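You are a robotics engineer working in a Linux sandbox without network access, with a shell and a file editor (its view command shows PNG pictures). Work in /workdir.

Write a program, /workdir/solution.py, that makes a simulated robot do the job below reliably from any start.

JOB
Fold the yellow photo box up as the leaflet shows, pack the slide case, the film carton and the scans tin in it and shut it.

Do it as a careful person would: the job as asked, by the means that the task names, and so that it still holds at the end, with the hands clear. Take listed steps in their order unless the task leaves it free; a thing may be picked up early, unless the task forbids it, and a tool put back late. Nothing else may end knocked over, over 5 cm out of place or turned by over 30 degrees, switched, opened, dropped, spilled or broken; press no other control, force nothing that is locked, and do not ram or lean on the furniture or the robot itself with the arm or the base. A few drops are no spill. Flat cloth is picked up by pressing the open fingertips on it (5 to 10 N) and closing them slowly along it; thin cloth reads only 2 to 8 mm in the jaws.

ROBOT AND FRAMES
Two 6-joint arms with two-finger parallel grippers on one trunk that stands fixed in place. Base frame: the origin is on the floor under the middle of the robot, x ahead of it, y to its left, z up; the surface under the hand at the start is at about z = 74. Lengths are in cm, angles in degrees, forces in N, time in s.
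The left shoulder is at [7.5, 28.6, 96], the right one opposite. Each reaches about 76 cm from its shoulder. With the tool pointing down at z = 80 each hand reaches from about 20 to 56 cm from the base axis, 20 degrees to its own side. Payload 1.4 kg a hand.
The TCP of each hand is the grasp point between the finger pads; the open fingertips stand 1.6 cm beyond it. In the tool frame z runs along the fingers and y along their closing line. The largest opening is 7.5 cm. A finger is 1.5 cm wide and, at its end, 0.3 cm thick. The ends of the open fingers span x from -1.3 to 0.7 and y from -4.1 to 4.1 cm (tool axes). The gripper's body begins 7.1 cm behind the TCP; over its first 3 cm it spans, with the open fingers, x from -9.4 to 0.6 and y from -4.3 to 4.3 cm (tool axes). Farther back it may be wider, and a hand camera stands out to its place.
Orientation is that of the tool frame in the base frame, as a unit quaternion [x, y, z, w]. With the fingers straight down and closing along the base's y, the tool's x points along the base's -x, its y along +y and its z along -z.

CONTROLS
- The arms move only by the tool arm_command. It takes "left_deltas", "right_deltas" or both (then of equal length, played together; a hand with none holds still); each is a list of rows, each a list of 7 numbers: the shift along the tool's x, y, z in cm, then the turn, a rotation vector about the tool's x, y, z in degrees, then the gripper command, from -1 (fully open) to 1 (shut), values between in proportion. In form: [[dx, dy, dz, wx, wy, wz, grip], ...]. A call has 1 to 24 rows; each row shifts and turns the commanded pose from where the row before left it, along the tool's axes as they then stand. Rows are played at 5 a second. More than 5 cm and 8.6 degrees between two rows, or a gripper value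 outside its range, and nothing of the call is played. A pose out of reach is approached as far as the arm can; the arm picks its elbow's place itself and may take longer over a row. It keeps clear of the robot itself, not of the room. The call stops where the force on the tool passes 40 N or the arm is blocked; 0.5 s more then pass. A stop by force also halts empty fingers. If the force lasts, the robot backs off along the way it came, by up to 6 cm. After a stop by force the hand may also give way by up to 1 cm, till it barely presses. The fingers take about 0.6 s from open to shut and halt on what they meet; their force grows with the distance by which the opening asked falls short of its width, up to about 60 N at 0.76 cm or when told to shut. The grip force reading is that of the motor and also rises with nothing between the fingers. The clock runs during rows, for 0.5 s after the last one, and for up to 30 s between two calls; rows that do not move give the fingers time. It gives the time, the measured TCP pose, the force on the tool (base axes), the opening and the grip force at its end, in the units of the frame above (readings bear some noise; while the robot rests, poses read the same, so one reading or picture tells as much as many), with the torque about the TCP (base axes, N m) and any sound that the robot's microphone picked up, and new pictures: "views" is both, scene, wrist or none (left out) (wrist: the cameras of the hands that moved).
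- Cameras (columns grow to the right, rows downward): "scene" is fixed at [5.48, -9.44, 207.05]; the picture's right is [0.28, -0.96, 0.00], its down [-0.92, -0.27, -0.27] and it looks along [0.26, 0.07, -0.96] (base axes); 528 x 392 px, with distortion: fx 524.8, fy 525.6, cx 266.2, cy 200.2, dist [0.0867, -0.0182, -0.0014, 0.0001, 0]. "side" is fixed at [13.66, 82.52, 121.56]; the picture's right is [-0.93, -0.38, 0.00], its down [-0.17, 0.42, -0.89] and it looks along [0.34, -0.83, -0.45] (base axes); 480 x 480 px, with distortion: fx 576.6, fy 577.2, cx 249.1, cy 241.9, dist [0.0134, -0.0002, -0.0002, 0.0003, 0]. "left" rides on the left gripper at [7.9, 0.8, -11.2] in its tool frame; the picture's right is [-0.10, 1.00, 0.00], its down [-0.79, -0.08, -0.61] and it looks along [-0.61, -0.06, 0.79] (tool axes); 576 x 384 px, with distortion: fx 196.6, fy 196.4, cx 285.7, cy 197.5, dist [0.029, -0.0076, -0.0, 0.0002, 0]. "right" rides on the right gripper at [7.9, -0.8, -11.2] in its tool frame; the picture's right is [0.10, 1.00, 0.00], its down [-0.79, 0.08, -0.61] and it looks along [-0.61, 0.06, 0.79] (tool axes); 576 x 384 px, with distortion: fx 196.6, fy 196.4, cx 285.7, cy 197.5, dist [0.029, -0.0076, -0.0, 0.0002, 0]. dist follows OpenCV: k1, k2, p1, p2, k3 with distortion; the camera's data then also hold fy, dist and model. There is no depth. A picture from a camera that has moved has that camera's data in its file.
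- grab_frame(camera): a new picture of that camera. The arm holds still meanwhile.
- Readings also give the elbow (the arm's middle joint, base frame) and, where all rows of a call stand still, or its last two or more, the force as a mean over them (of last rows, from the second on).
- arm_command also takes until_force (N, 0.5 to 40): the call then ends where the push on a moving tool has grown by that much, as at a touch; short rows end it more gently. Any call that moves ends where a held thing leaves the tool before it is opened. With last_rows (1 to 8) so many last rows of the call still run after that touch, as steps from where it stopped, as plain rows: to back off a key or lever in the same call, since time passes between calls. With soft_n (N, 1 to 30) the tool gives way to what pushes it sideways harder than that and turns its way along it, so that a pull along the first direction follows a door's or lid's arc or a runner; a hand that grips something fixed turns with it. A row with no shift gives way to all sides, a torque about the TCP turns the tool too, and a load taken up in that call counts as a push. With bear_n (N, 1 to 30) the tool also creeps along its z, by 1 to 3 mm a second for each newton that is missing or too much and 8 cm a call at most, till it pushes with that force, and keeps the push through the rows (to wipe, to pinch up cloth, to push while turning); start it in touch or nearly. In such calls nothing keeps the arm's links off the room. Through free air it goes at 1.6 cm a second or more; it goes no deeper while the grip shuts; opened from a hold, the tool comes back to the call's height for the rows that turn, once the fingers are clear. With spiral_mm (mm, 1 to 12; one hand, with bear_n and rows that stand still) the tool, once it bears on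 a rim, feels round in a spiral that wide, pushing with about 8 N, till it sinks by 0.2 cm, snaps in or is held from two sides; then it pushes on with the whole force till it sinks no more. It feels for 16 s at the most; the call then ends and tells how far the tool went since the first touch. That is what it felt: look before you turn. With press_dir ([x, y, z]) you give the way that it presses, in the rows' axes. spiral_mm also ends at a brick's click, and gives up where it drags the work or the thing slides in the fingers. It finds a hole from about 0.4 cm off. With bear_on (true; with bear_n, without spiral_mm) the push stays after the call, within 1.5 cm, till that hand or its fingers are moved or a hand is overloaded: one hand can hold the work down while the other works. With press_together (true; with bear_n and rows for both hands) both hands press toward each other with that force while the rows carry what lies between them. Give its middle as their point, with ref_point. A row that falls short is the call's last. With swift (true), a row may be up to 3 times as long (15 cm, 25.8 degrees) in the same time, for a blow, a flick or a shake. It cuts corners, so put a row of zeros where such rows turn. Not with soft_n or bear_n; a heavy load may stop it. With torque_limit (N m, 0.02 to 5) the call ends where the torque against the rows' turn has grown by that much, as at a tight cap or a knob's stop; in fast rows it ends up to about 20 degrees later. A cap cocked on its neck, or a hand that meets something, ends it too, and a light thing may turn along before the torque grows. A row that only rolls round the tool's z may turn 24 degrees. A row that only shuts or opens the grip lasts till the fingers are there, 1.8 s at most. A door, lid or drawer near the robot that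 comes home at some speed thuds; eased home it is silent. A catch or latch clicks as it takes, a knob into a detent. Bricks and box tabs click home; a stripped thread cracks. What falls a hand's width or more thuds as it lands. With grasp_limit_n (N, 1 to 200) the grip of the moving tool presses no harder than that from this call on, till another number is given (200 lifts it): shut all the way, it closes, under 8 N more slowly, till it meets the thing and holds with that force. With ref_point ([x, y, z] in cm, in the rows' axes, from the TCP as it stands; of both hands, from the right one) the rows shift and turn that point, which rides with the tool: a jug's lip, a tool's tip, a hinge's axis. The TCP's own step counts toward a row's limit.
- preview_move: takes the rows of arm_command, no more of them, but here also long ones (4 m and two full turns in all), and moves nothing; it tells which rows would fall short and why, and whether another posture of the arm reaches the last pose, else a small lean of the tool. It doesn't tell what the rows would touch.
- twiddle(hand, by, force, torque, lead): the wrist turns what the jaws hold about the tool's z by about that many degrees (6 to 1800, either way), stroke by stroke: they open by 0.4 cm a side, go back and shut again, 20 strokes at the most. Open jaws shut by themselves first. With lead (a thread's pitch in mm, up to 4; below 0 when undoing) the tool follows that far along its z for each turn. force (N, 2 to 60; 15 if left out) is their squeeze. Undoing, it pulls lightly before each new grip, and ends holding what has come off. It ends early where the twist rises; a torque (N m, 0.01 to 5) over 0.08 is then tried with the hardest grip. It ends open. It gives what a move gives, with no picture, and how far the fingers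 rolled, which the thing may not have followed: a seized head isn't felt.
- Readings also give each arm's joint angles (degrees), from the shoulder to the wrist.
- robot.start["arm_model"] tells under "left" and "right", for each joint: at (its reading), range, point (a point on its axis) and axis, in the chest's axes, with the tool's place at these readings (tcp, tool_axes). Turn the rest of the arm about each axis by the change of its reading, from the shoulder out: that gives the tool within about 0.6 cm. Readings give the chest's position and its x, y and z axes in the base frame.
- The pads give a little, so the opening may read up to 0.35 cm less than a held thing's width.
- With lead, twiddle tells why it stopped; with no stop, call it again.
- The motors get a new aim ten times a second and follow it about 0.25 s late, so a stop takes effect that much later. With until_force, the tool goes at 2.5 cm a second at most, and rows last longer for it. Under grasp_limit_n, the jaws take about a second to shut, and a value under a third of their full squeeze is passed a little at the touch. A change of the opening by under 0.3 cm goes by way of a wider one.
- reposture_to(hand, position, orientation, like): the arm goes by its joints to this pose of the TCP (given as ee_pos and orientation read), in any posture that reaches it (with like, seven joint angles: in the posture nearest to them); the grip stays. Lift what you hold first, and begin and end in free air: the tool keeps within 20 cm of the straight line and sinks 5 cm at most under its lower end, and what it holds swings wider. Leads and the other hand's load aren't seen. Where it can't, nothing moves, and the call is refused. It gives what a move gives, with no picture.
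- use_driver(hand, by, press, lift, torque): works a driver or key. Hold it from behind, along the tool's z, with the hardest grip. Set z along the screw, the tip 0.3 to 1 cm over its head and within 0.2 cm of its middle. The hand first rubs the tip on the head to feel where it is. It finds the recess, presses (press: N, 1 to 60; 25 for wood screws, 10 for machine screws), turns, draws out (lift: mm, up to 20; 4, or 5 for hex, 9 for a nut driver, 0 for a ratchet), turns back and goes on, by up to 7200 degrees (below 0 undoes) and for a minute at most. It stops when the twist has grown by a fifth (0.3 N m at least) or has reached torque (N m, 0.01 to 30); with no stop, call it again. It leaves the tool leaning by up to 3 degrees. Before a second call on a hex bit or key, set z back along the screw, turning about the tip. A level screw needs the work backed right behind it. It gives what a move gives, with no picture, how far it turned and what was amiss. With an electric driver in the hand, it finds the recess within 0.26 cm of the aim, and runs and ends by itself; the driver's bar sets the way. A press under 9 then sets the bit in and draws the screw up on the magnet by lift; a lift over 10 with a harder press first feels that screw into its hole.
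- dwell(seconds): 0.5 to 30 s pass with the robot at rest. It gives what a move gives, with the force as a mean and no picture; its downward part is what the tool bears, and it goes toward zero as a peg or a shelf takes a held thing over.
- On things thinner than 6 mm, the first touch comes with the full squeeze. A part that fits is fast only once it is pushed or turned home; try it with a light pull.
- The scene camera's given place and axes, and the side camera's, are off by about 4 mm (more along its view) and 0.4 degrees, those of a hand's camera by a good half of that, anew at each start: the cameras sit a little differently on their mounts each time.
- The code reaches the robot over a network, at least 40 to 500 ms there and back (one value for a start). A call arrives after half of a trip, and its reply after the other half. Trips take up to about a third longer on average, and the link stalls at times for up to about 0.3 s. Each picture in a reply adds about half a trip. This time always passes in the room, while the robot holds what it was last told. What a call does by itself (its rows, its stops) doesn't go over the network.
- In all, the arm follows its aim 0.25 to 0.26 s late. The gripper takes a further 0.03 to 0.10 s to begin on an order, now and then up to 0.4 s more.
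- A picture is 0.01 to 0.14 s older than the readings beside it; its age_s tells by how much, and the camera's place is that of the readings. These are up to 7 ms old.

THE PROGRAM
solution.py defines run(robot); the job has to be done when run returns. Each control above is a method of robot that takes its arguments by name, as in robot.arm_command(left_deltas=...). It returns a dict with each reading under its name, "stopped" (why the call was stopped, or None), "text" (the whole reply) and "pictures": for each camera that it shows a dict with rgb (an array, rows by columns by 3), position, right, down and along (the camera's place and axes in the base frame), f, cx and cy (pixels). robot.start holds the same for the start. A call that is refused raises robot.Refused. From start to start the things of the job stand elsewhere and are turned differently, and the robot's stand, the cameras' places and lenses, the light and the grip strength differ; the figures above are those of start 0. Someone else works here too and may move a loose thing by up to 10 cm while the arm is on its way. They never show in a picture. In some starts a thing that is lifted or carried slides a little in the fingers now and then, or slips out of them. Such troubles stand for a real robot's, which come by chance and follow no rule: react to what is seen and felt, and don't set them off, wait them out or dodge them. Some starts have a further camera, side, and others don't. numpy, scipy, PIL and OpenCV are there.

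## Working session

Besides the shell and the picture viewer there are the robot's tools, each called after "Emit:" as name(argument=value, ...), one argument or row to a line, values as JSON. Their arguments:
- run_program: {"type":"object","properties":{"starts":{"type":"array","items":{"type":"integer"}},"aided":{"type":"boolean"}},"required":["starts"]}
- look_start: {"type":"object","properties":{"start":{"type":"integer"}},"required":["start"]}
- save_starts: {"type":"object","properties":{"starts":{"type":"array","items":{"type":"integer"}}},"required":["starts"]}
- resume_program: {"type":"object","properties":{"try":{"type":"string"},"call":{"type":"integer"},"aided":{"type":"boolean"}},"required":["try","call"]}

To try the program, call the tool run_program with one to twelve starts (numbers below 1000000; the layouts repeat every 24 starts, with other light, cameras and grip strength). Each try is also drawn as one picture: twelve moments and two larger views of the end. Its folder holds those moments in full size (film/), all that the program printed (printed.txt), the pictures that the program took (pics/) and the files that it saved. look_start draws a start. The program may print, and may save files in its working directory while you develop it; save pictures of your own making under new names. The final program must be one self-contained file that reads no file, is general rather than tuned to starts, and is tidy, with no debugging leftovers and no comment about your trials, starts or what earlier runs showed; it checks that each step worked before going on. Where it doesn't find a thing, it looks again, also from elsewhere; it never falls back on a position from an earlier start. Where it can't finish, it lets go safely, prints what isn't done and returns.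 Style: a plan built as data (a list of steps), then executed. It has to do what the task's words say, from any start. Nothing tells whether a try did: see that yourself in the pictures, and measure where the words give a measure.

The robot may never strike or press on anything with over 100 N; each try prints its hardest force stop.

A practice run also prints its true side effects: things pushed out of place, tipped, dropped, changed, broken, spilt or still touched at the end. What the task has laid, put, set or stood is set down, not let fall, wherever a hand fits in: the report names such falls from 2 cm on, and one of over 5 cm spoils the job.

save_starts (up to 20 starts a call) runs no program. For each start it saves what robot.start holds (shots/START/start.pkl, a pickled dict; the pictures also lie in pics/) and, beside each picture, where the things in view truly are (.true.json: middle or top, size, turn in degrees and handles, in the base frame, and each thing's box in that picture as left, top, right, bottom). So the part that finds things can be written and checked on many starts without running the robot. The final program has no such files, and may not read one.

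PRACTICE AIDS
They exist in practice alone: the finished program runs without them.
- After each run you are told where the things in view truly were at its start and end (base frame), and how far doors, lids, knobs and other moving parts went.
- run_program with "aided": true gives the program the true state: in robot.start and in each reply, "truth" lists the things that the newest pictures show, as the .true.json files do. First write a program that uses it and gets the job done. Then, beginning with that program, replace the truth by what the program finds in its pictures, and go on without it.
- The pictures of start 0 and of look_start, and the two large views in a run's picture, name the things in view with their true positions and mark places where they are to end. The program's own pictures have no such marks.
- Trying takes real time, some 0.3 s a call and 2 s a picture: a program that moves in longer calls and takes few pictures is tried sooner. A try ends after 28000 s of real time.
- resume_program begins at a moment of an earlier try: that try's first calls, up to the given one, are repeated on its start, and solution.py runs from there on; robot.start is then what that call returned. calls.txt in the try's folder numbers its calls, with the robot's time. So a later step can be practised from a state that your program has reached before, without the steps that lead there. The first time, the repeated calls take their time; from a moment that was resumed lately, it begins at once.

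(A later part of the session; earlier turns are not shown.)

Emit:
run_program(
  starts=[25,27,29,32,33,39,46,36],
  aided=true,
)

```text
start 25: the program ran to its end; ended at 965 s after 531 calls; force stops 0; side effects: none; picture: runs/048_start25/film.png
truly, at the start (base frame, cm): yellow photo box middle [43.2, 7.8, 74.1], turned -19.0 degrees; slide case middle [55.5, -15.4, 75.1], turned 57.0 degrees; yellow photo box inside top [43.3, 8.0, 74.3], turned -19.0 degrees; film carton middle [42.4, -25.9, 75.9], turned -18.0 degrees; scans tin middle [32.9, -29.0, 74.9], turned 31.0 degrees; yellow photo box left front ear middle [29.2, 1.7, 74.1], turned to -0.0 degrees (shut 90.0, open 0.0); yellow photo box left side middle [32.5, 11.5, 74.1], turned to -0.0 degrees (shut 90.0, open 0.0); yellow photo box inner wall middle [38.0, -7.6, 74.1], turned to -0.0 degrees (shut 90.0, open 0.0); yellow photo box front wall middle [39.9, -2.0, 74.1], turned to -0.0 degrees (shut 90.0, open 0.0); yellow photo box wall top middle [38.9, -4.8, 74.1], turned to -0.0 degrees (shut 90.0, open 0.0); yellow photo box left back ear middle [35.8, 21.2, 74.1], turned to 0.0 degrees (shut 90.0, open 0.0); yellow photo box right front ear middle [50.6, -5.5, 74.1], turned to -0.0 degrees (shut 90.0, open 0.0); yellow photo box back wall middle [46.5, 17.6, 74.1], turned to -0.0 degrees (shut 90.0, open 0.0); yellow photo box right side middle [53.9, 4.2, 74.1], turned to -0.0 degrees (shut 90.0, open 0.0); yellow photo box left lid wing middle [40.1, 30.5, 74.1], turned to 0.0 degrees (shut 90.0, open 0.0); yellow photo box right back ear middle [57.2, 13.9, 74.1], turned to 0.0 degrees (shut 90.0, open 0.0)
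truly, at the end (base frame, cm): yellow photo box middle [37.8, 6.2, 74.1], turned 3.0 degrees; slide case middle [34.5, 5.9, 75.4], turned 94.0 degrees; yellow photo box inside top [37.8, 6.4, 74.3], turned 3.0 degrees; film carton middle [41.4, 4.0, 76.2], turned 3.0 degrees; scans tin middle [41.6, 9.3, 75.2], turned 35.0 degrees; yellow photo box left back ear middle [31.6, 13.2, 76.8], turned to 89.5 degrees (shut 90.0, open 0.0); yellow photo box back wall middle [37.3, 14.0, 76.8], turned to 87.8 degrees (shut 90.0, open 0.0); yellow photo box right back ear middle [43.1, 13.9, 76.8], turned to 89.5 degrees (shut 90.0, open 0.0); yellow photo box left lid wing middle [29.7, 6.2, 77.1], turned to 92.4 degrees (shut 90.0, open 0.0); yellow photo box lid middle [37.8, 6.9, 79.1], turned to 94.9 degrees (shut 90.0, open 0.0); yellow photo box left side middle [29.1, 5.7, 76.8], turned to 89.7 degrees (shut 90.0, open 0.0)
truly, parts that move: yellow photo box left front ear turns from 90 (shut) to 0 (open) degrees: -0 at the start, -27.9 to 171.3 on the way, 89.6 at the end; yellow photo box left side turns from 90 (shut) to 0 (open) degrees: -0 at the start, -0 to 146.5 on the way, 89.7 at the end; yellow photo box inner wall turns from 90 (shut) to 0 (open) degrees: -0 at the start, -0 to 117.4 on the way, 96.2 at the end; yellow photo box front wall turns from 90 (shut) to 0 (open) degrees: -0 at the start, -0.3 to 91.6 on the way, 89.5 at the end; yellow photo box wall top turns from 90 (shut) to 0 (open) degrees: -0 at the start, -1 to 83.5 on the way, 83 at the end; yellow photo box left back ear turns from 90 (shut) to 0 (open) degrees: 0 at the start, -27.9 to 168.1 on the way, 89.5 at the end; yellow photo box right front ear turns from 90 (shut) to 0 (open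) degrees: -0 at the start, -22.3 to 165.1 on the way, 89.6 at the end; yellow photo box back wall turns from 90 (shut) to 0 (open) degrees: -0 at the start, -1.3 to 90.6 on the way, 87.8 at the end
The box is folded, packed and shut.

start 27: the program ran to its end; ended at 1090 s after 555 calls; force stops 0; side effects: lab box right back ear is still touched; lab film is still touched; picture: runs/048_start27/film.png
truly, at the start (base frame, cm): yellow photo box middle [39.9, -0.2, 74.1], turned -16.0 degrees; slide case middle [57.2, -26.7, 75.1], turned 80.0 degrees; yellow photo box inside top [39.9, -0.1, 74.3], turned -16.0 degrees; film carton middle [66.8, -15.3, 75.9], turned 178.0 degrees; scans tin middle [40.9, -25.2, 74.9], turned 67.0 degrees; yellow photo box left side middle [29.0, 2.9, 74.1], turned to -0.0 degrees (shut 90.0, open 0.0); yellow photo box inner wall middle [35.3, -15.8, 74.1], turned to -0.0 degrees (shut 90.0, open 0.0); yellow photo box left front ear middle [26.1, -6.9, 74.1], turned to -0.0 degrees (shut 90.0, open 0.0); yellow photo box wall top middle [36.1, -13.0, 74.1], turned to -0.0 degrees (shut 90.0, open 0.0); yellow photo box front wall middle [37.0, -10.2, 74.1], turned to -0.0 degrees (shut 90.0, open 0.0); yellow photo box left back ear middle [31.9, 12.8, 74.1], turned to 0.0 degrees (shut 90.0, open 0.0); yellow photo box right front ear middle [47.8, -13.3, 74.1], turned to -0.0 degrees (shut 90.0, open 0.0); yellow photo box back wall middle [42.8, 9.7, 74.1], turned to -0.0 degrees (shut 90.0, open 0.0); yellow photo box left lid wing middle [35.8, 22.3, 74.1], turned to 0.0 degrees (shut 90.0, open 0.0); yellow photo box right side middle [50.7, -3.4, 74.1], turned to -0.0 degrees (shut 90.0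, open 0.0); yellow photo box lid middle [45.5, 19.1, 74.1], turned to 0.0 degrees (shut 90.0, open 0.0)
truly, at the end (base frame, cm): yellow photo box middle [22.0, 37.1, 93.3], turned 4.0 degrees; slide case middle [19.0, 39.3, 94.7], turned 93.0 degrees; yellow photo box inside top [22.0, 37.3, 93.4], turned 4.0 degrees; film carton middle [25.2, 43.1, 95.1], turned 178.0 degrees; scans tin middle [35.2, -33.8, 74.9], turned 67.0 degrees; yellow photo box right back ear middle [27.5, 45.1, 95.4], turned to 84.5 degrees (shut 90.0, open 0.0); yellow photo box back wall middle [21.5, 47.2, 94.3], turned to 23.2 degrees (shut 90.0, open 0.0); yellow photo box right side middle [30.9, 37.7, 95.2], turned to 89.1 degrees (shut 90.0, open 0.0); yellow photo box left back ear middle [16.1, 44.2, 96.4], turned to 88.8 degrees (shut 90.0, open 0.0); yellow photo box left side middle [13.6, 36.6, 96.6], turned to 89.2 degrees (shut 90.0, open 0.0); yellow photo box inner wall middle [22.7, 30.2, 96.0], turned to 88.9 degrees (shut 90.0, open 0.0); yellow photo box lid middle [21.2, 56.3, 98.0], turned to -0.4 degrees (shut 90.0, open 0.0); yellow photo box right front ear middle [28.4, 30.2, 95.5], turned to 89.6 degrees (shut 90.0, open 0.0); yellow photo box wall top middle [22.9, 29.8, 98.6], turned to 90.3 degrees (shut 90.0, open 0.0); yellow photo box right lid wing middle [29.4, 56.3, 99.4], turned to 95.3 degrees (shut 90.0, open 0.0); yellow photo box front wall middle [22.7, 29.5, 95.9], turned to 89.5 degrees (shut 90.0, open 0.0)
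truly, parts that move: yellow photo box left side turns from 90 (shut) to 0 (open) degrees: -0 at the start, -0 to 146.8 on the way, 89.2 at the end; yellow photo box inner wall turns from 90 (shut) to 0 (open) degrees: -0 at the start, -0 to 110 on the way, 88.9 at the end; yellow photo box left front ear turns from 90 (shut) to 0 (open) degrees: -0 at the start, -29.3 to 169.9 on the way, 89.6 at the end; yellow photo box wall top turns from 90 (shut) to 0 (open) degrees: -0 at the start, -0.5 to 96.4 on the way, 90.3 at the end; yellow photo box front wall turns from 90 (shut) to 0 (open) degrees: -0 at the start, -0.2 to 91.4 on the way, 89.5 at the end; yellow photo box left back ear turns from 90 (shut) to 0 (open) degrees: 0 at the start, -29.3 to 164.8 on the way, 88.8 at the end; yellow photo box right front ear turns from 90 (shut) to 0 (open) degrees: -0 at the start, -28.1 to 165.7 on the way, 89.6 at the end; yellow photo box back wall turns from 90 (shut) to 0 (open) degrees: -0 at the start, -1.1 to 60.7 on the way, 23.2 at the end
Stopped: the box was not seen. Not done: pack the film carton; pack the scans tin; shut the lid

start 29: the program ran to its end; ended at 1167 s after 585 calls; force stops 2, the hardest at 45 N; side effects: none; picture: runs/048_start29/film.png
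truly, at the start (base frame, cm): yellow photo box middle [41.3, 11.0, 74.1], turned -24.0 degrees; slide case middle [32.2, -14.4, 75.1], turned 19.0 degrees; yellow photo box inside top [41.4, 11.1, 74.3], turned -24.0 degrees; film carton middle [49.3, -25.3, 75.9], turned 8.0 degrees; scans tin middle [39.1, -34.0, 74.9], turned 122.0 degrees; yellow photo box left front ear middle [26.8, 6.3, 74.1], turned to -0.0 degrees (shut 90.0, open 0.0); yellow photo box left side middle [31.0, 15.6, 74.1], turned to -0.0 degrees (shut 90.0, open 0.0); yellow photo box front wall middle [37.1, 1.5, 74.1], turned to -0.0 degrees (shut 90.0, open 0.0); yellow photo box wall top middle [35.8, -1.2, 74.1], turned to -0.0 degrees (shut 90.0, open 0.0); yellow photo box inner wall middle [34.6, -3.9, 74.1], turned to -0.0 degrees (shut 90.0, open 0.0); yellow photo box left back ear middle [35.3, 25.0, 74.1], turned to 0.0 degrees (shut 90.0, open 0.0); yellow photo box right front ear middle [47.4, -3.1, 74.1], turned to -0.0 degrees (shut 90.0, open 0.0); yellow photo box back wall middle [45.6, 20.4, 74.1], turned to -0.0 degrees (shut 90.0, open 0.0); yellow photo box right side middle [51.6, 6.3, 74.1], turned to -0.0 degrees (shut 90.0, open 0.0); yellow photo box right back ear middle [55.9, 15.6, 74.1], turned to 0.0 degrees (shut 90.0, open 0.0); yellow photo box left lid wing middle [40.5, 33.8, 74.1], turned to 0.0 degrees (shut 90.0, open 0.0)
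truly, at the end (base frame, cm): yellow photo box middle [41.6, 6.2, 74.1], turned 18.0 degrees; slide case middle [38.1, 4.8, 75.4], turned 109.0 degrees; yellow photo box inside top [41.6, 6.4, 74.3], turned 18.0 degrees; film carton middle [46.0, 3.6, 76.2], turned 23.0 degrees; scans tin middle [45.1, 9.4, 75.2], turned -72.0 degrees; yellow photo box lid middle [38.9, 14.8, 85.2], turned to 53.5 degrees (shut 90.0, open 0.0); yellow photo box lid flap middle [40.0, 11.2, 93.4], turned to 39.6 degrees (shut 90.0, open 0.0); yellow photo box left lid wing middle [31.6, 10.3, 85.0], turned to 87.9 degrees (shut 90.0, open 0.0); yellow photo box back wall middle [38.8, 15.1, 76.3], turned to 52.0 degrees (shut 90.0, open 0.0); yellow photo box right lid wing middle [47.2, 15.3, 85.0], turned to 93.2 degrees (shut 90.0, open 0.0); yellow photo box left back ear middle [33.9, 11.5, 76.8], turned to 88.4 degrees (shut 90.0, open 0.0); yellow photo box right back ear middle [44.8, 14.9, 76.7], turned to 89.5 degrees (shut 90.0, open 0.0); yellow photo box left side middle [33.3, 3.6, 76.8], turned to 89.1 degrees (shut 90.0, open 0.0)
truly, parts that move: yellow photo box left front ear turns from 90 (shut) to 0 (open) degrees: -0 at the start, -27.2 to 170.3 on the way, 89.6 at the end; yellow photo box left side turns from 90 (shut) to 0 (open) degrees: -0 at the start, -0 to 146 on the way, 89.1 at the end; yellow photo box front wall turns from 90 (shut) to 0 (open) degrees: -0 at the start, -0.3 to 90.6 on the way, 89.6 at the end; yellow photo box wall top turns from 90 (shut) to 0 (open) degrees: -0 at the start, -0.7 to 82.6 on the way, 79.7 at the end; yellow photo box inner wall turns from 90 (shut) to 0 (open) degrees: -0 at the start, -0.1 to 123.8 on the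 way, 99.4 at the end; yellow photo box left back ear turns from 90 (shut) to 0 (open) degrees: 0 at the start, -27.2 to 164.9 on the way, 88.4 at the end; yellow photo box right front ear turns from 90 (shut) to 0 (open) degrees: -0 at the start, -10.8 to 171.7 on the way, 89.6 at the end; yellow photo box back wall turns from 90 (shut) to 0 (open) degrees: -0 at the start, -0.7 to 90.6 on the way, 52 at the end
Stopped: the box is out of reach. Not done: shut the lid

start 32: the program ran to its end; ended at 984 s after 527 calls; force stops 0; side effects: lab box right back ear is still touched; lab scans is still touched; picture: runs/048_start32/film.png
truly, at the start (base frame, cm): yellow photo box middle [46.7, 20.6, 74.1], turned 12.0 degrees; slide case middle [71.5, -15.4, 75.1], turned -121.0 degrees; yellow photo box inside top [46.7, 20.7, 74.3], turned 12.0 degrees; film carton middle [61.6, -9.8, 75.9], turned -130.0 degrees; scans tin middle [39.9, -4.8, 74.9], turned -42.0 degrees; yellow photo box left side middle [35.7, 18.2, 74.1], turned to 0.0 degrees (shut 90.0, open 0.0); yellow photo box left back ear middle [33.5, 28.2, 74.1], turned to 0.0 degrees (shut 90.0, open 0.0); yellow photo box left front ear middle [37.9, 8.2, 74.1], turned to -0.0 degrees (shut 90.0, open 0.0); yellow photo box back wall middle [44.6, 30.7, 74.1], turned to -0.0 degrees (shut 90.0, open 0.0); yellow photo box front wall middle [48.9, 10.5, 74.1], turned to -0.0 degrees (shut 90.0, open 0.0); yellow photo box wall top middle [49.5, 7.5, 74.1], turned to -0.0 degrees (shut 90.0, open 0.0); yellow photo box left lid wing middle [32.5, 38.4, 74.1], turned to 0.0 degrees (shut 90.0, open 0.0); yellow photo box inner wall middle [50.2, 4.7, 74.1], turned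 to -0.0 degrees (shut 90.0, open 0.0); yellow photo box lid middle [42.5, 40.2, 74.1], turned to 0.0 degrees (shut 90.0, open 0.0); yellow photo box right side middle [57.8, 22.9, 74.1], turned to -0.0 degrees (shut 90.0, open 0.0); yellow photo box right back ear middle [55.6, 33.0, 74.1], turned to 0.0 degrees (shut 90.0, open 0.0)
truly, at the end (base frame, cm): yellow photo box middle [21.7, 37.0, 95.2], turned 5.0 degrees; slide case middle [21.0, 37.2, 96.9], turned -76.0 degrees; yellow photo box inside top [21.8, 37.1, 95.4], turned 5.0 degrees; film carton middle [27.8, 34.4, 95.1], turned -174.0 degrees; scans tin middle [24.7, 42.5, 95.5], turned 106.0 degrees; yellow photo box right back ear middle [27.6, 45.1, 95.8], turned to 83.4 degrees (shut 90.0, open 0.0); yellow photo box back wall middle [21.5, 46.8, 96.8], turned to 33.1 degrees (shut 90.0, open 0.0); yellow photo box right side middle [30.8, 37.6, 94.5], turned to 88.6 degrees (shut 90.0, open 0.0); yellow photo box left back ear middle [16.8, 44.1, 100.0], turned to 85.5 degrees (shut 90.0, open 0.0); yellow photo box inner wall middle [23.3, 30.0, 97.7], turned to 99.2 degrees (shut 90.0, open 0.0); yellow photo box right front ear middle [28.6, 30.1, 95.5], turned to 89.9 degrees (shut 90.0, open 0.0); yellow photo box left side middle [14.6, 36.3, 100.9], turned to 88.9 degrees (shut 90.0, open 0.0); yellow photo box wall top middle [24.2, 29.7, 100.1], turned to 79.9 degrees (shut 90.0, open 0.0); yellow photo box front wall middle [23.3, 29.3, 97.6], turned to 89.6 degrees (shut 90.0, open 0.0); yellow photo box lid middle [22.9, 55.2, 101.8], turned to -1.3 degrees (shut 90.0, open 0.0); yellow photo box right lid wing middle [31.4, 55.0, 100.5], turned to 85.0 degrees (shut 90.0, open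 0.0)
truly, parts that move: yellow photo box left side turns from 90 (shut) to 0 (open) degrees: 0 at the start, 0 to 140.6 on the way, 88.9 at the end; yellow photo box left back ear turns from 90 (shut) to 0 (open) degrees: 0 at the start, -12.3 to 157.7 on the way, 85.5 at the end; yellow photo box left front ear turns from 90 (shut) to 0 (open) degrees: -0 at the start, -12.3 to 169.2 on the way, 89.6 at the end; yellow photo box back wall turns from 90 (shut) to 0 (open) degrees: -0 at the start, -0.9 to 60.3 on the way, 33.1 at the end; yellow photo box front wall turns from 90 (shut) to 0 (open) degrees: -0 at the start, -0.2 to 90.5 on the way, 89.6 at the end; yellow photo box wall top turns from 90 (shut) to 0 (open) degrees: -0 at the start, -0.9 to 80.6 on the way, 79.9 at the end; yellow photo box left lid wing turns from 90 (shut) to 0 (open) degrees: 0 at the start, 0 to 158.3 on the way, 93 at the end; yellow photo box inner wall turns from 90 (shut) to 0 (open) degrees: -0 at the start, -0.1 to 127.5 on the way, 99.2 at the end
Stopped: the box was not seen. Not done: pack the scans tin; shut the lid

start 33: the program ran to its end; ended at 392 s after 186 calls; force stops 0; side effects: none; picture: runs/048_start33/film.png
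truly, at the start (base frame, cm): yellow photo box middle [42.8, 5.9, 74.1], turned -11.0 degrees; slide case middle [33.7, -19.0, 75.1], turned -135.0 degrees; yellow photo box inside top [42.8, 6.1, 74.3], turned -11.0 degrees; film carton middle [52.1, -31.5, 75.9], turned 178.0 degrees; scans tin middle [42.9, -29.9, 74.9], turned 93.0 degrees; yellow photo box left side middle [31.7, 8.2, 74.1], turned to -0.0 degrees (shut 90.0, open 0.0); yellow photo box left front ear middle [29.6, -1.9, 74.1], turned to -0.0 degrees (shut 90.0, open 0.0); yellow photo box front wall middle [40.7, -4.2, 74.1], turned to -0.0 degrees (shut 90.0, open 0.0); yellow photo box left back ear middle [33.7, 18.2, 74.1], turned to 0.0 degrees (shut 90.0, open 0.0); yellow photo box wall top middle [40.1, -7.1, 74.1], turned to -0.0 degrees (shut 90.0, open 0.0); yellow photo box inner wall middle [39.5, -10.0, 74.1], turned to -0.0 degrees (shut 90.0, open 0.0); yellow photo box back wall middle [44.8, 16.1, 74.1], turned to -0.0 degrees (shut 90.0, open 0.0); yellow photo box left lid wing middle [36.8, 28.0, 74.1], turned to 0.0 degrees (shut 90.0, open 0.0); yellow photo box right front ear middle [51.8, -6.4, 74.1], turned to -0.0 degrees (shut 90.0, open 0.0); yellow photo box right side middle [53.9, 3.7, 74.1], turned to -0.0 degrees (shut 90.0, open 0.0); yellow photo box lid middle [46.8, 25.7, 74.1], turned to 0.0 degrees (shut 90.0, open 0.0)
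truly, at the end (base frame, cm): yellow photo box middle [40.3, 7.0, 74.2], turned -15.0 degrees; slide case middle [31.1, -32.4, 75.1], turned 180.0 degrees; yellow photo box inside top [40.3, 7.1, 74.3], turned -15.0 degrees; film carton middle [52.1, -31.5, 75.9], turned 178.0 degrees; scans tin middle [42.9, -29.9, 74.9], turned 93.0 degrees; yellow photo box left lid wing middle [35.6, 29.3, 74.2], turned to 0.1 degrees (shut 90.0, open 0.0); yellow photo box lid flap middle [47.8, 35.5, 74.2], turned to 0.0 degrees (shut 90.0, open 0.0); yellow photo box lid middle [45.4, 26.4, 74.1], turned to 0.1 degrees (shut 90.0, open 0.0); yellow photo box left back ear middle [35.7, 15.8, 77.6], turned to 89.0 degrees (shut 90.0, open 0.0); yellow photo box back wall middle [42.9, 16.9, 74.2], turned to -0.1 degrees (shut 90.0, open 0.0); yellow photo box left side middle [31.1, 9.4, 76.7], turned to 72.3 degrees (shut 90.0, open 0.0); yellow photo box right lid wing middle [55.4, 24.1, 74.2], turned to 0.1 degrees (shut 90.0, open 0.0); yellow photo box right back ear middle [48.9, 12.5, 77.7], turned to 86.0 degrees (shut 90.0, open 0.0); yellow photo box inner wall middle [36.2, -8.6, 75.1], turned to 21.5 degrees (shut 90.0, open 0.0)
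truly, parts that move: yellow photo box left side turns from 90 (shut) to 0 (open) degrees: -0 at the start, -0 to 142.2 on the way, 72.3 at the end; yellow photo box left front ear turns from 90 (shut) to 0 (open) degrees: -0 at the start, -16.6 to -0 on the way, -3.9 at the end; yellow photo box front wall turns from 90 (shut) to 0 (open) degrees: -0 at the start, -0.2 to 0.9 on the way, 0 at the end; yellow photo box left back ear turns from 90 (shut) to 0 (open) degrees: 0 at the start, -16.6 to 155.9 on the way, 89 at the end; yellow photo box wall top turns from 90 (shut) to 0 (open) degrees: -0 at the start, -0.7 to 6.5 on the way, 0.7 at the end; yellow photo box inner wall turns from 90 (shut) to 0 (open) degrees: -0 at the start, -0.2 to 49.4 on the way, 21.5 at the end; yellow photo box back wall turns from 90 (shut) to 0 (open) degrees: -0 at the start, -0.7 to 0.1 on the way, -0.1 at the end; yellow photo box left lid wing turns from 90 (shut) to 0 (open) degrees: 0 at the start, 0 to 0.1 on the way, 0.1 at the end
Stopped: the box is out of reach. Not done: turn the left front ear in; turn the right front ear in; fold the front wall up; set the left side upright; set the right side upright; roll the inner wall over the ears; fold the left wing up; fold the right wing up; fold the flap up; fold the back wall up; pack the slide case; pack the film carton; pack the scans tin; shut the lid

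start 39: the program ran to its end; ended at 1195 s after 667 calls; force stops 1, the hardest at 40 N; side effects: none; picture: runs/048_start39/film.png
truly, at the start (base frame, cm): yellow photo box middle [47.6, 1.8, 74.1], turned 12.0 degrees; slide case middle [53.4, -30.3, 75.1], turned 19.0 degrees; yellow photo box inside top [47.5, 1.9, 74.3], turned 12.0 degrees; film carton middle [63.5, -15.6, 75.9], turned 60.0 degrees; scans tin middle [39.5, -24.8, 74.9], turned 152.0 degrees; yellow photo box left side middle [36.5, -0.6, 74.1], turned to -0.0 degrees (shut 90.0, open 0.0); yellow photo box left back ear middle [34.4, 9.4, 74.1], turned to 0.0 degrees (shut 90.0, open 0.0); yellow photo box left front ear middle [38.6, -10.6, 74.1], turned to -0.0 degrees (shut 90.0, open 0.0); yellow photo box left lid wing middle [33.3, 19.6, 74.1], turned to 0.0 degrees (shut 90.0, open 0.0); yellow photo box back wall middle [45.4, 11.9, 74.1], turned to -0.0 degrees (shut 90.0, open 0.0); yellow photo box front wall middle [49.7, -8.3, 74.1], turned to -0.0 degrees (shut 90.0, open 0.0); yellow photo box lid middle [43.4, 21.4, 74.1], turned to 0.0 degrees (shut 90.0, open 0.0); yellow photo box wall top middle [50.3, -11.3, 74.1], turned to -0.0 degrees (shut 90.0, open 0.0); yellow photo box inner wall middle [51.0, -14.1, 74.1], turned to -0.0 degrees (shut 90.0, open 0.0); yellow photo box right side middle [58.6, 4.1, 74.1], turned to -0.0 degrees (shut 90.0, open 0.0); yellow photo box right back ear middle [56.5, 14.1, 74.1], turned to 0.0 degrees (shut 90.0, open 0.0)
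truly, at the end (base frame, cm): yellow photo box middle [42.3, 9.1, 74.1], turned 2.0 degrees; slide case middle [38.7, 9.2, 75.4], turned 91.0 degrees; yellow photo box inside top [42.3, 9.3, 74.3], turned 2.0 degrees; film carton middle [45.9, 12.7, 76.2], turned 2.0 degrees; scans tin middle [46.1, 6.1, 75.2], turned 154.0 degrees; yellow photo box left lid wing middle [34.0, 16.0, 85.0], turned to 92.4 degrees (shut 90.0, open 0.0); yellow photo box lid middle [42.0, 18.2, 85.2], turned to 53.2 degrees (shut 90.0, open 0.0); yellow photo box lid flap middle [42.1, 14.6, 93.4], turned to 39.9 degrees (shut 90.0, open 0.0); yellow photo box left back ear middle [36.3, 16.4, 76.8], turned to 88.4 degrees (shut 90.0, open 0.0); yellow photo box back wall middle [42.0, 18.4, 76.2], turned to 51.7 degrees (shut 90.0, open 0.0); yellow photo box right lid wing middle [50.1, 16.4, 85.0], turned to 93.8 degrees (shut 90.0, open 0.0); yellow photo box right back ear middle [47.8, 16.7, 76.8], turned to 88.3 degrees (shut 90.0, open 0.0); yellow photo box left side middle [33.6, 8.9, 76.8], turned to 89.1 degrees (shut 90.0, open 0.0)
truly, parts that move: yellow photo box left side turns from 90 (shut) to 0 (open) degrees: -0 at the start, -0 to 138 on the way, 89.1 at the end; yellow photo box left back ear turns from 90 (shut) to 0 (open) degrees: 0 at the start, -7 to 162.5 on the way, 88.4 at the end; yellow photo box left front ear turns from 90 (shut) to 0 (open) degrees: -0 at the start, -7 to 167.6 on the way, 89.6 at the end; yellow photo box left lid wing turns from 90 (shut) to 0 (open) degrees: 0 at the start, 0 to 162.9 on the way, 92.4 at the end; yellow photo box back wall turns from 90 (shut) to 0 (open) degrees: -0 at the start, -1.3 to 90.5 on the way,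 51.7 at the end; yellow photo box front wall turns from 90 (shut) to 0 (open) degrees: -0 at the start, -0.5 to 90.6 on the way, 89.5 at the end; yellow photo box lid turns from 90 (shut) to 0 (open) degrees: 0 at the start, -1.2 to 87 on the way, 53.2 at the end; yellow photo box wall top turns from 90 (shut) to 0 (open) degrees: -0 at the start, -1 to 82.8 on the way, 81.7 at the end
Stopped: the box was not seen. Not done: shut the lid

start 46: the program ran to its end; ended at 591 s after 288 calls; force stops 0; side effects: lab film on the floor; picture: runs/048_start46/film.png
truly, at the start (base frame, cm): yellow photo box middle [26.2, 20.7, 74.1], turned 33.0 degrees; slide case middle [50.1, 24.0, 75.1], turned -63.0 degrees; yellow photo box inside top [26.2, 20.8, 74.3], turned 33.0 degrees; film carton middle [57.9, -2.0, 75.9], turned 86.0 degrees; scans tin middle [35.5, -7.1, 74.9], turned 84.0 degrees; yellow photo box right side middle [35.7, 26.8, 74.1], turned to -0.0 degrees (shut 90.0, open 0.0); yellow photo box right front ear middle [41.3, 18.2, 74.1], turned to -0.0 degrees (shut 90.0, open 0.0); yellow photo box front wall middle [31.9, 12.0, 74.1], turned to -0.0 degrees (shut 90.0, open 0.0); yellow photo box right back ear middle [30.2, 35.4, 74.1], turned to 0.0 degrees (shut 90.0, open 0.0); yellow photo box back wall middle [20.6, 29.3, 74.1], turned to -0.0 degrees (shut 90.0, open 0.0); yellow photo box wall top middle [33.5, 9.5, 74.1], turned to -0.0 degrees (shut 90.0, open 0.0); yellow photo box inner wall middle [35.1, 7.0, 74.1], turned to -0.0 degrees (shut 90.0, open 0.0); yellow photo box left side middle [16.7, 14.5, 74.1], turned to -0.0 degrees (shut 90.0, open 0.0); yellow photo box left front ear middle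 [22.3, 5.9, 74.1], turned to -0.0 degrees (shut 90.0, open 0.0); yellow photo box left back ear middle [11.2, 23.1, 74.1], turned to 0.0 degrees (shut 90.0, open 0.0); yellow photo box right lid wing middle [23.7, 43.4, 74.1], turned to 0.0 degrees (shut 90.0, open 0.0)
truly, at the end (base frame, cm): yellow photo box middle [65.3, 10.4, 75.3], turned 90.0 degrees; slide case middle [56.8, 22.7, 75.1], turned 0.0 degrees; yellow photo box inside top [65.1, 10.4, 75.5], turned 90.0 degrees; film carton middle [1.1, -78.9, 1.9], turned 108.0 degrees; scans tin middle [55.1, 11.0, 74.9], turned 116.0 degrees; leaflet middle [38.5, 52.1, 87.3], turned -48.0 degrees; yellow photo box right lid wing middle [44.9, 20.7, 76.9], turned to 1.4 degrees (shut 90.0, open 0.0); yellow photo box lid flap middle [35.9, 10.5, 77.5], turned to 0.0 degrees (shut 90.0, open 0.0); yellow photo box right back ear middle [55.3, 19.5, 78.9], turned to -4.8 degrees (shut 90.0, open 0.0); yellow photo box lid middle [45.2, 10.5, 76.9], turned to -0.5 degrees (shut 90.0, open 0.0)
truly, parts that move: yellow photo box right side turns from 90 (shut) to 0 (open) degrees: -0 at the start, -0 to 145.5 on the way, 86.5 at the end; yellow photo box right front ear turns from 90 (shut) to 0 (open) degrees: -0 at the start, -25.8 to 0.2 on the way, -8.7 at the end; yellow photo box front wall turns from 90 (shut) to 0 (open) degrees: -0 at the start, -0.5 to 1 on the way, 0.9 at the end; yellow photo box right back ear turns from 90 (shut) to 0 (open) degrees: 0 at the start, -25.8 to 0.2 on the way, -4.8 at the end; yellow photo box back wall turns from 90 (shut) to 0 (open) degrees: -0 at the start, -1.2 to 2.4 on the way, -1.2 at the end; yellow photo box wall top turns from 90 (shut) to 0 (open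) degrees: -0 at the start, -0.9 to 8.9 on the way, 1.1 at the end; yellow photo box inner wall turns from 90 (shut) to 0 (open) degrees: -0 at the start, -0 to 56.5 on the way, 25.5 at the end; yellow photo box left side turns from 90 (shut) to 0 (open) degrees: -0 at the start, -0 to 152.3 on the way, 89.8 at the end
Stopped: the box was not seen. Not done: turn the left back ear in; turn the right back ear in; turn the left front ear in; turn the right front ear in; fold the front wall up; set the left side upright; set the right side upright; roll the inner wall over the ears; fold the left wing up; fold the right wing up; fold the flap up; fold the back wall up; pack the slide case; pack the film carton; pack the scans tin; shut the lid

start 36: the program ran to its end; ended at 1183 s after 510 calls; force stops 1, the hardest at 47 N; side effects: none; picture: runs/048_start36/film.png
truly, at the start (base frame, cm): yellow photo box middle [41.0, 11.7, 74.1], turned -12.0 degrees; slide case middle [27.7, -18.0, 75.1], turned 83.0 degrees; yellow photo box inside top [41.1, 11.9, 74.3], turned -12.0 degrees; film carton middle [46.0, -22.9, 75.9], turned -20.0 degrees; scans tin middle [53.9, -10.2, 74.9], turned -138.0 degrees; yellow photo box left side middle [30.0, 14.1, 74.1], turned to -0.0 degrees (shut 90.0, open 0.0); yellow photo box left front ear middle [27.8, 4.1, 74.1], turned to -0.0 degrees (shut 90.0, open 0.0); yellow photo box front wall middle [38.9, 1.6, 74.1], turned to -0.0 degrees (shut 90.0, open 0.0); yellow photo box left back ear middle [32.1, 24.1, 74.1], turned to 0.0 degrees (shut 90.0, open 0.0); yellow photo box wall top middle [38.3, -1.3, 74.1], turned to -0.0 degrees (shut 90.0, open 0.0); yellow photo box back wall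 middle [43.2, 21.8, 74.1], turned to -0.0 degrees (shut 90.0, open 0.0); yellow photo box inner wall middle [37.6, -4.2, 74.1], turned to -0.0 degrees (shut 90.0, open 0.0); yellow photo box right side middle [52.1, 9.4, 74.1], turned to -0.0 degrees (shut 90.0, open 0.0); yellow photo box right front ear middle [49.9, -0.6, 74.1], turned to -0.0 degrees (shut 90.0, open 0.0); yellow photo box left lid wing middle [35.3, 33.9, 74.1], turned to 0.0 degrees (shut 90.0, open 0.0); yellow photo box right back ear middle [54.2, 19.4, 74.1], turned to 0.0 degrees (shut 90.0, open 0.0)
truly, at the end (base frame, cm): yellow photo box middle [34.6, 8.7, 74.1], turned 6.0 degrees; slide case middle [30.9, 8.7, 75.4], turned 97.0 degrees; yellow photo box inside top [34.6, 8.9, 74.3], turned 6.0 degrees; film carton middle [38.4, 6.5, 76.2], turned 5.0 degrees; scans tin middle [37.6, 12.0, 75.2], turned -44.0 degrees; yellow photo box left back ear middle [28.2, 15.5, 76.8], turned to 89.5 degrees (shut 90.0, open 0.0); yellow photo box back wall middle [33.9, 16.4, 76.8], turned to 88.9 degrees (shut 90.0, open 0.0); yellow photo box right back ear middle [39.6, 16.6, 76.8], turned to 89.5 degrees (shut 90.0, open 0.0); yellow photo box lid middle [34.6, 9.3, 79.1], turned to 93.7 degrees (shut 90.0, open 0.0); yellow photo box left lid wing middle [26.5, 8.3, 77.1], turned to 92.1 degrees (shut 90.0, open 0.0); yellow photo box left side middle [26.0, 7.9, 76.8], turned to 89.6 degrees (shut 90.0, open 0.0); yellow photo box right lid wing middle [42.6, 9.9, 77.1], turned to 94.3 degrees (shut 90.0, open 0.0); yellow photo box right side middle [43.2, 9.6, 76.8], turned to 89.6 degrees (shut 90.0, open 0.0)
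truly, parts that move: yellow photo box left side turns from 90 (shut) to 0 (open) degrees: -0 at the start, -0 to 140 on the way, 89.6 at the end; yellow photo box left front ear turns from 90 (shut) to 0 (open) degrees: -0 at the start, -11.2 to 172 on the way, 89.6 at the end; yellow photo box front wall turns from 90 (shut) to 0 (open) degrees: -0 at the start, -0.3 to 90.7 on the way, 89.5 at the end; yellow photo box left back ear turns from 90 (shut) to 0 (open) degrees: 0 at the start, -11.1 to 154.7 on the way, 89.5 at the end; yellow photo box wall top turns from 90 (shut) to 0 (open) degrees: -0 at the start, -0.6 to 83.9 on the way, 83.3 at the end; yellow photo box back wall turns from 90 (shut) to 0 (open) degrees: -0 at the start, -0.9 to 90.5 on the way, 88.9 at the end; yellow photo box inner wall turns from 90 (shut) to 0 (open) degrees: -0 at the start, -0.1 to 123.9 on the way, 95.8 at the end; yellow photo box right side turns from 90 (shut) to 0 (open) degrees: -0 at the start, -0 to 139.6 on the way, 89.6 at the end
The box is folded, packed and shut.
```

```bash
cd /workdir; ls runs | tail -12; cat sm.sh; cat st.sh; wc -l src/*.py
```

```text
046_start2
046_start21
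046_start4
047_start0
048_start25
048_start27
048_start29
048_start32
048_start33
048_start36
048_start39
048_start46
#!/bin/bash
# sm.sh RUN : summary lines of a run
d=$(ls -d runs/$1 2>/dev/null || ls -d runs/*$1*|tail -1); grep -E '^(==|\*)|!' $d/log.txt | sed -E 's/^(== .* t=[0-9]+) .*/\1/; s/ call / /; s/ (fold|turn) the / /' | cut -c1-${W:-170} | awk '/^==/{printf "%s%s",(p?" ":""),$0;p=1;next}{if(p)print "";p=0;print}END{print ""}'; tail -n 2 $d/printed.txt | cut -c1-200
#!/bin/bash
# st.sh RUN 'step words' [lines] [skip]: log of one step
d=$(ls -d runs/$1 2>/dev/null || ls -d runs/*$1*|tail -1); awk -v w="$2" '/^==/{p=index($0,w)>0} p' $d/log.txt | grep -v -E '^  cost|^\* things' | sed -E 's/ (sl|fi|sc)=[-0-9.,t]+//g' | tail -n +${4:-1} | head -${3:-40} | cut -c1-${W:-140}
    67 src/a_geom.py
   100 src/b_arm.py
    92 src/c_box.py
   311 src/d_vision.py
   113 src/d_wthings.py
   140 src/e_arms.py
   360 src/f_plan.py
   307 src/g_job.py
   302 src/g_kmove.py
   247 src/g_lfold.py
    62 src/h_run.py
  2101 total
```

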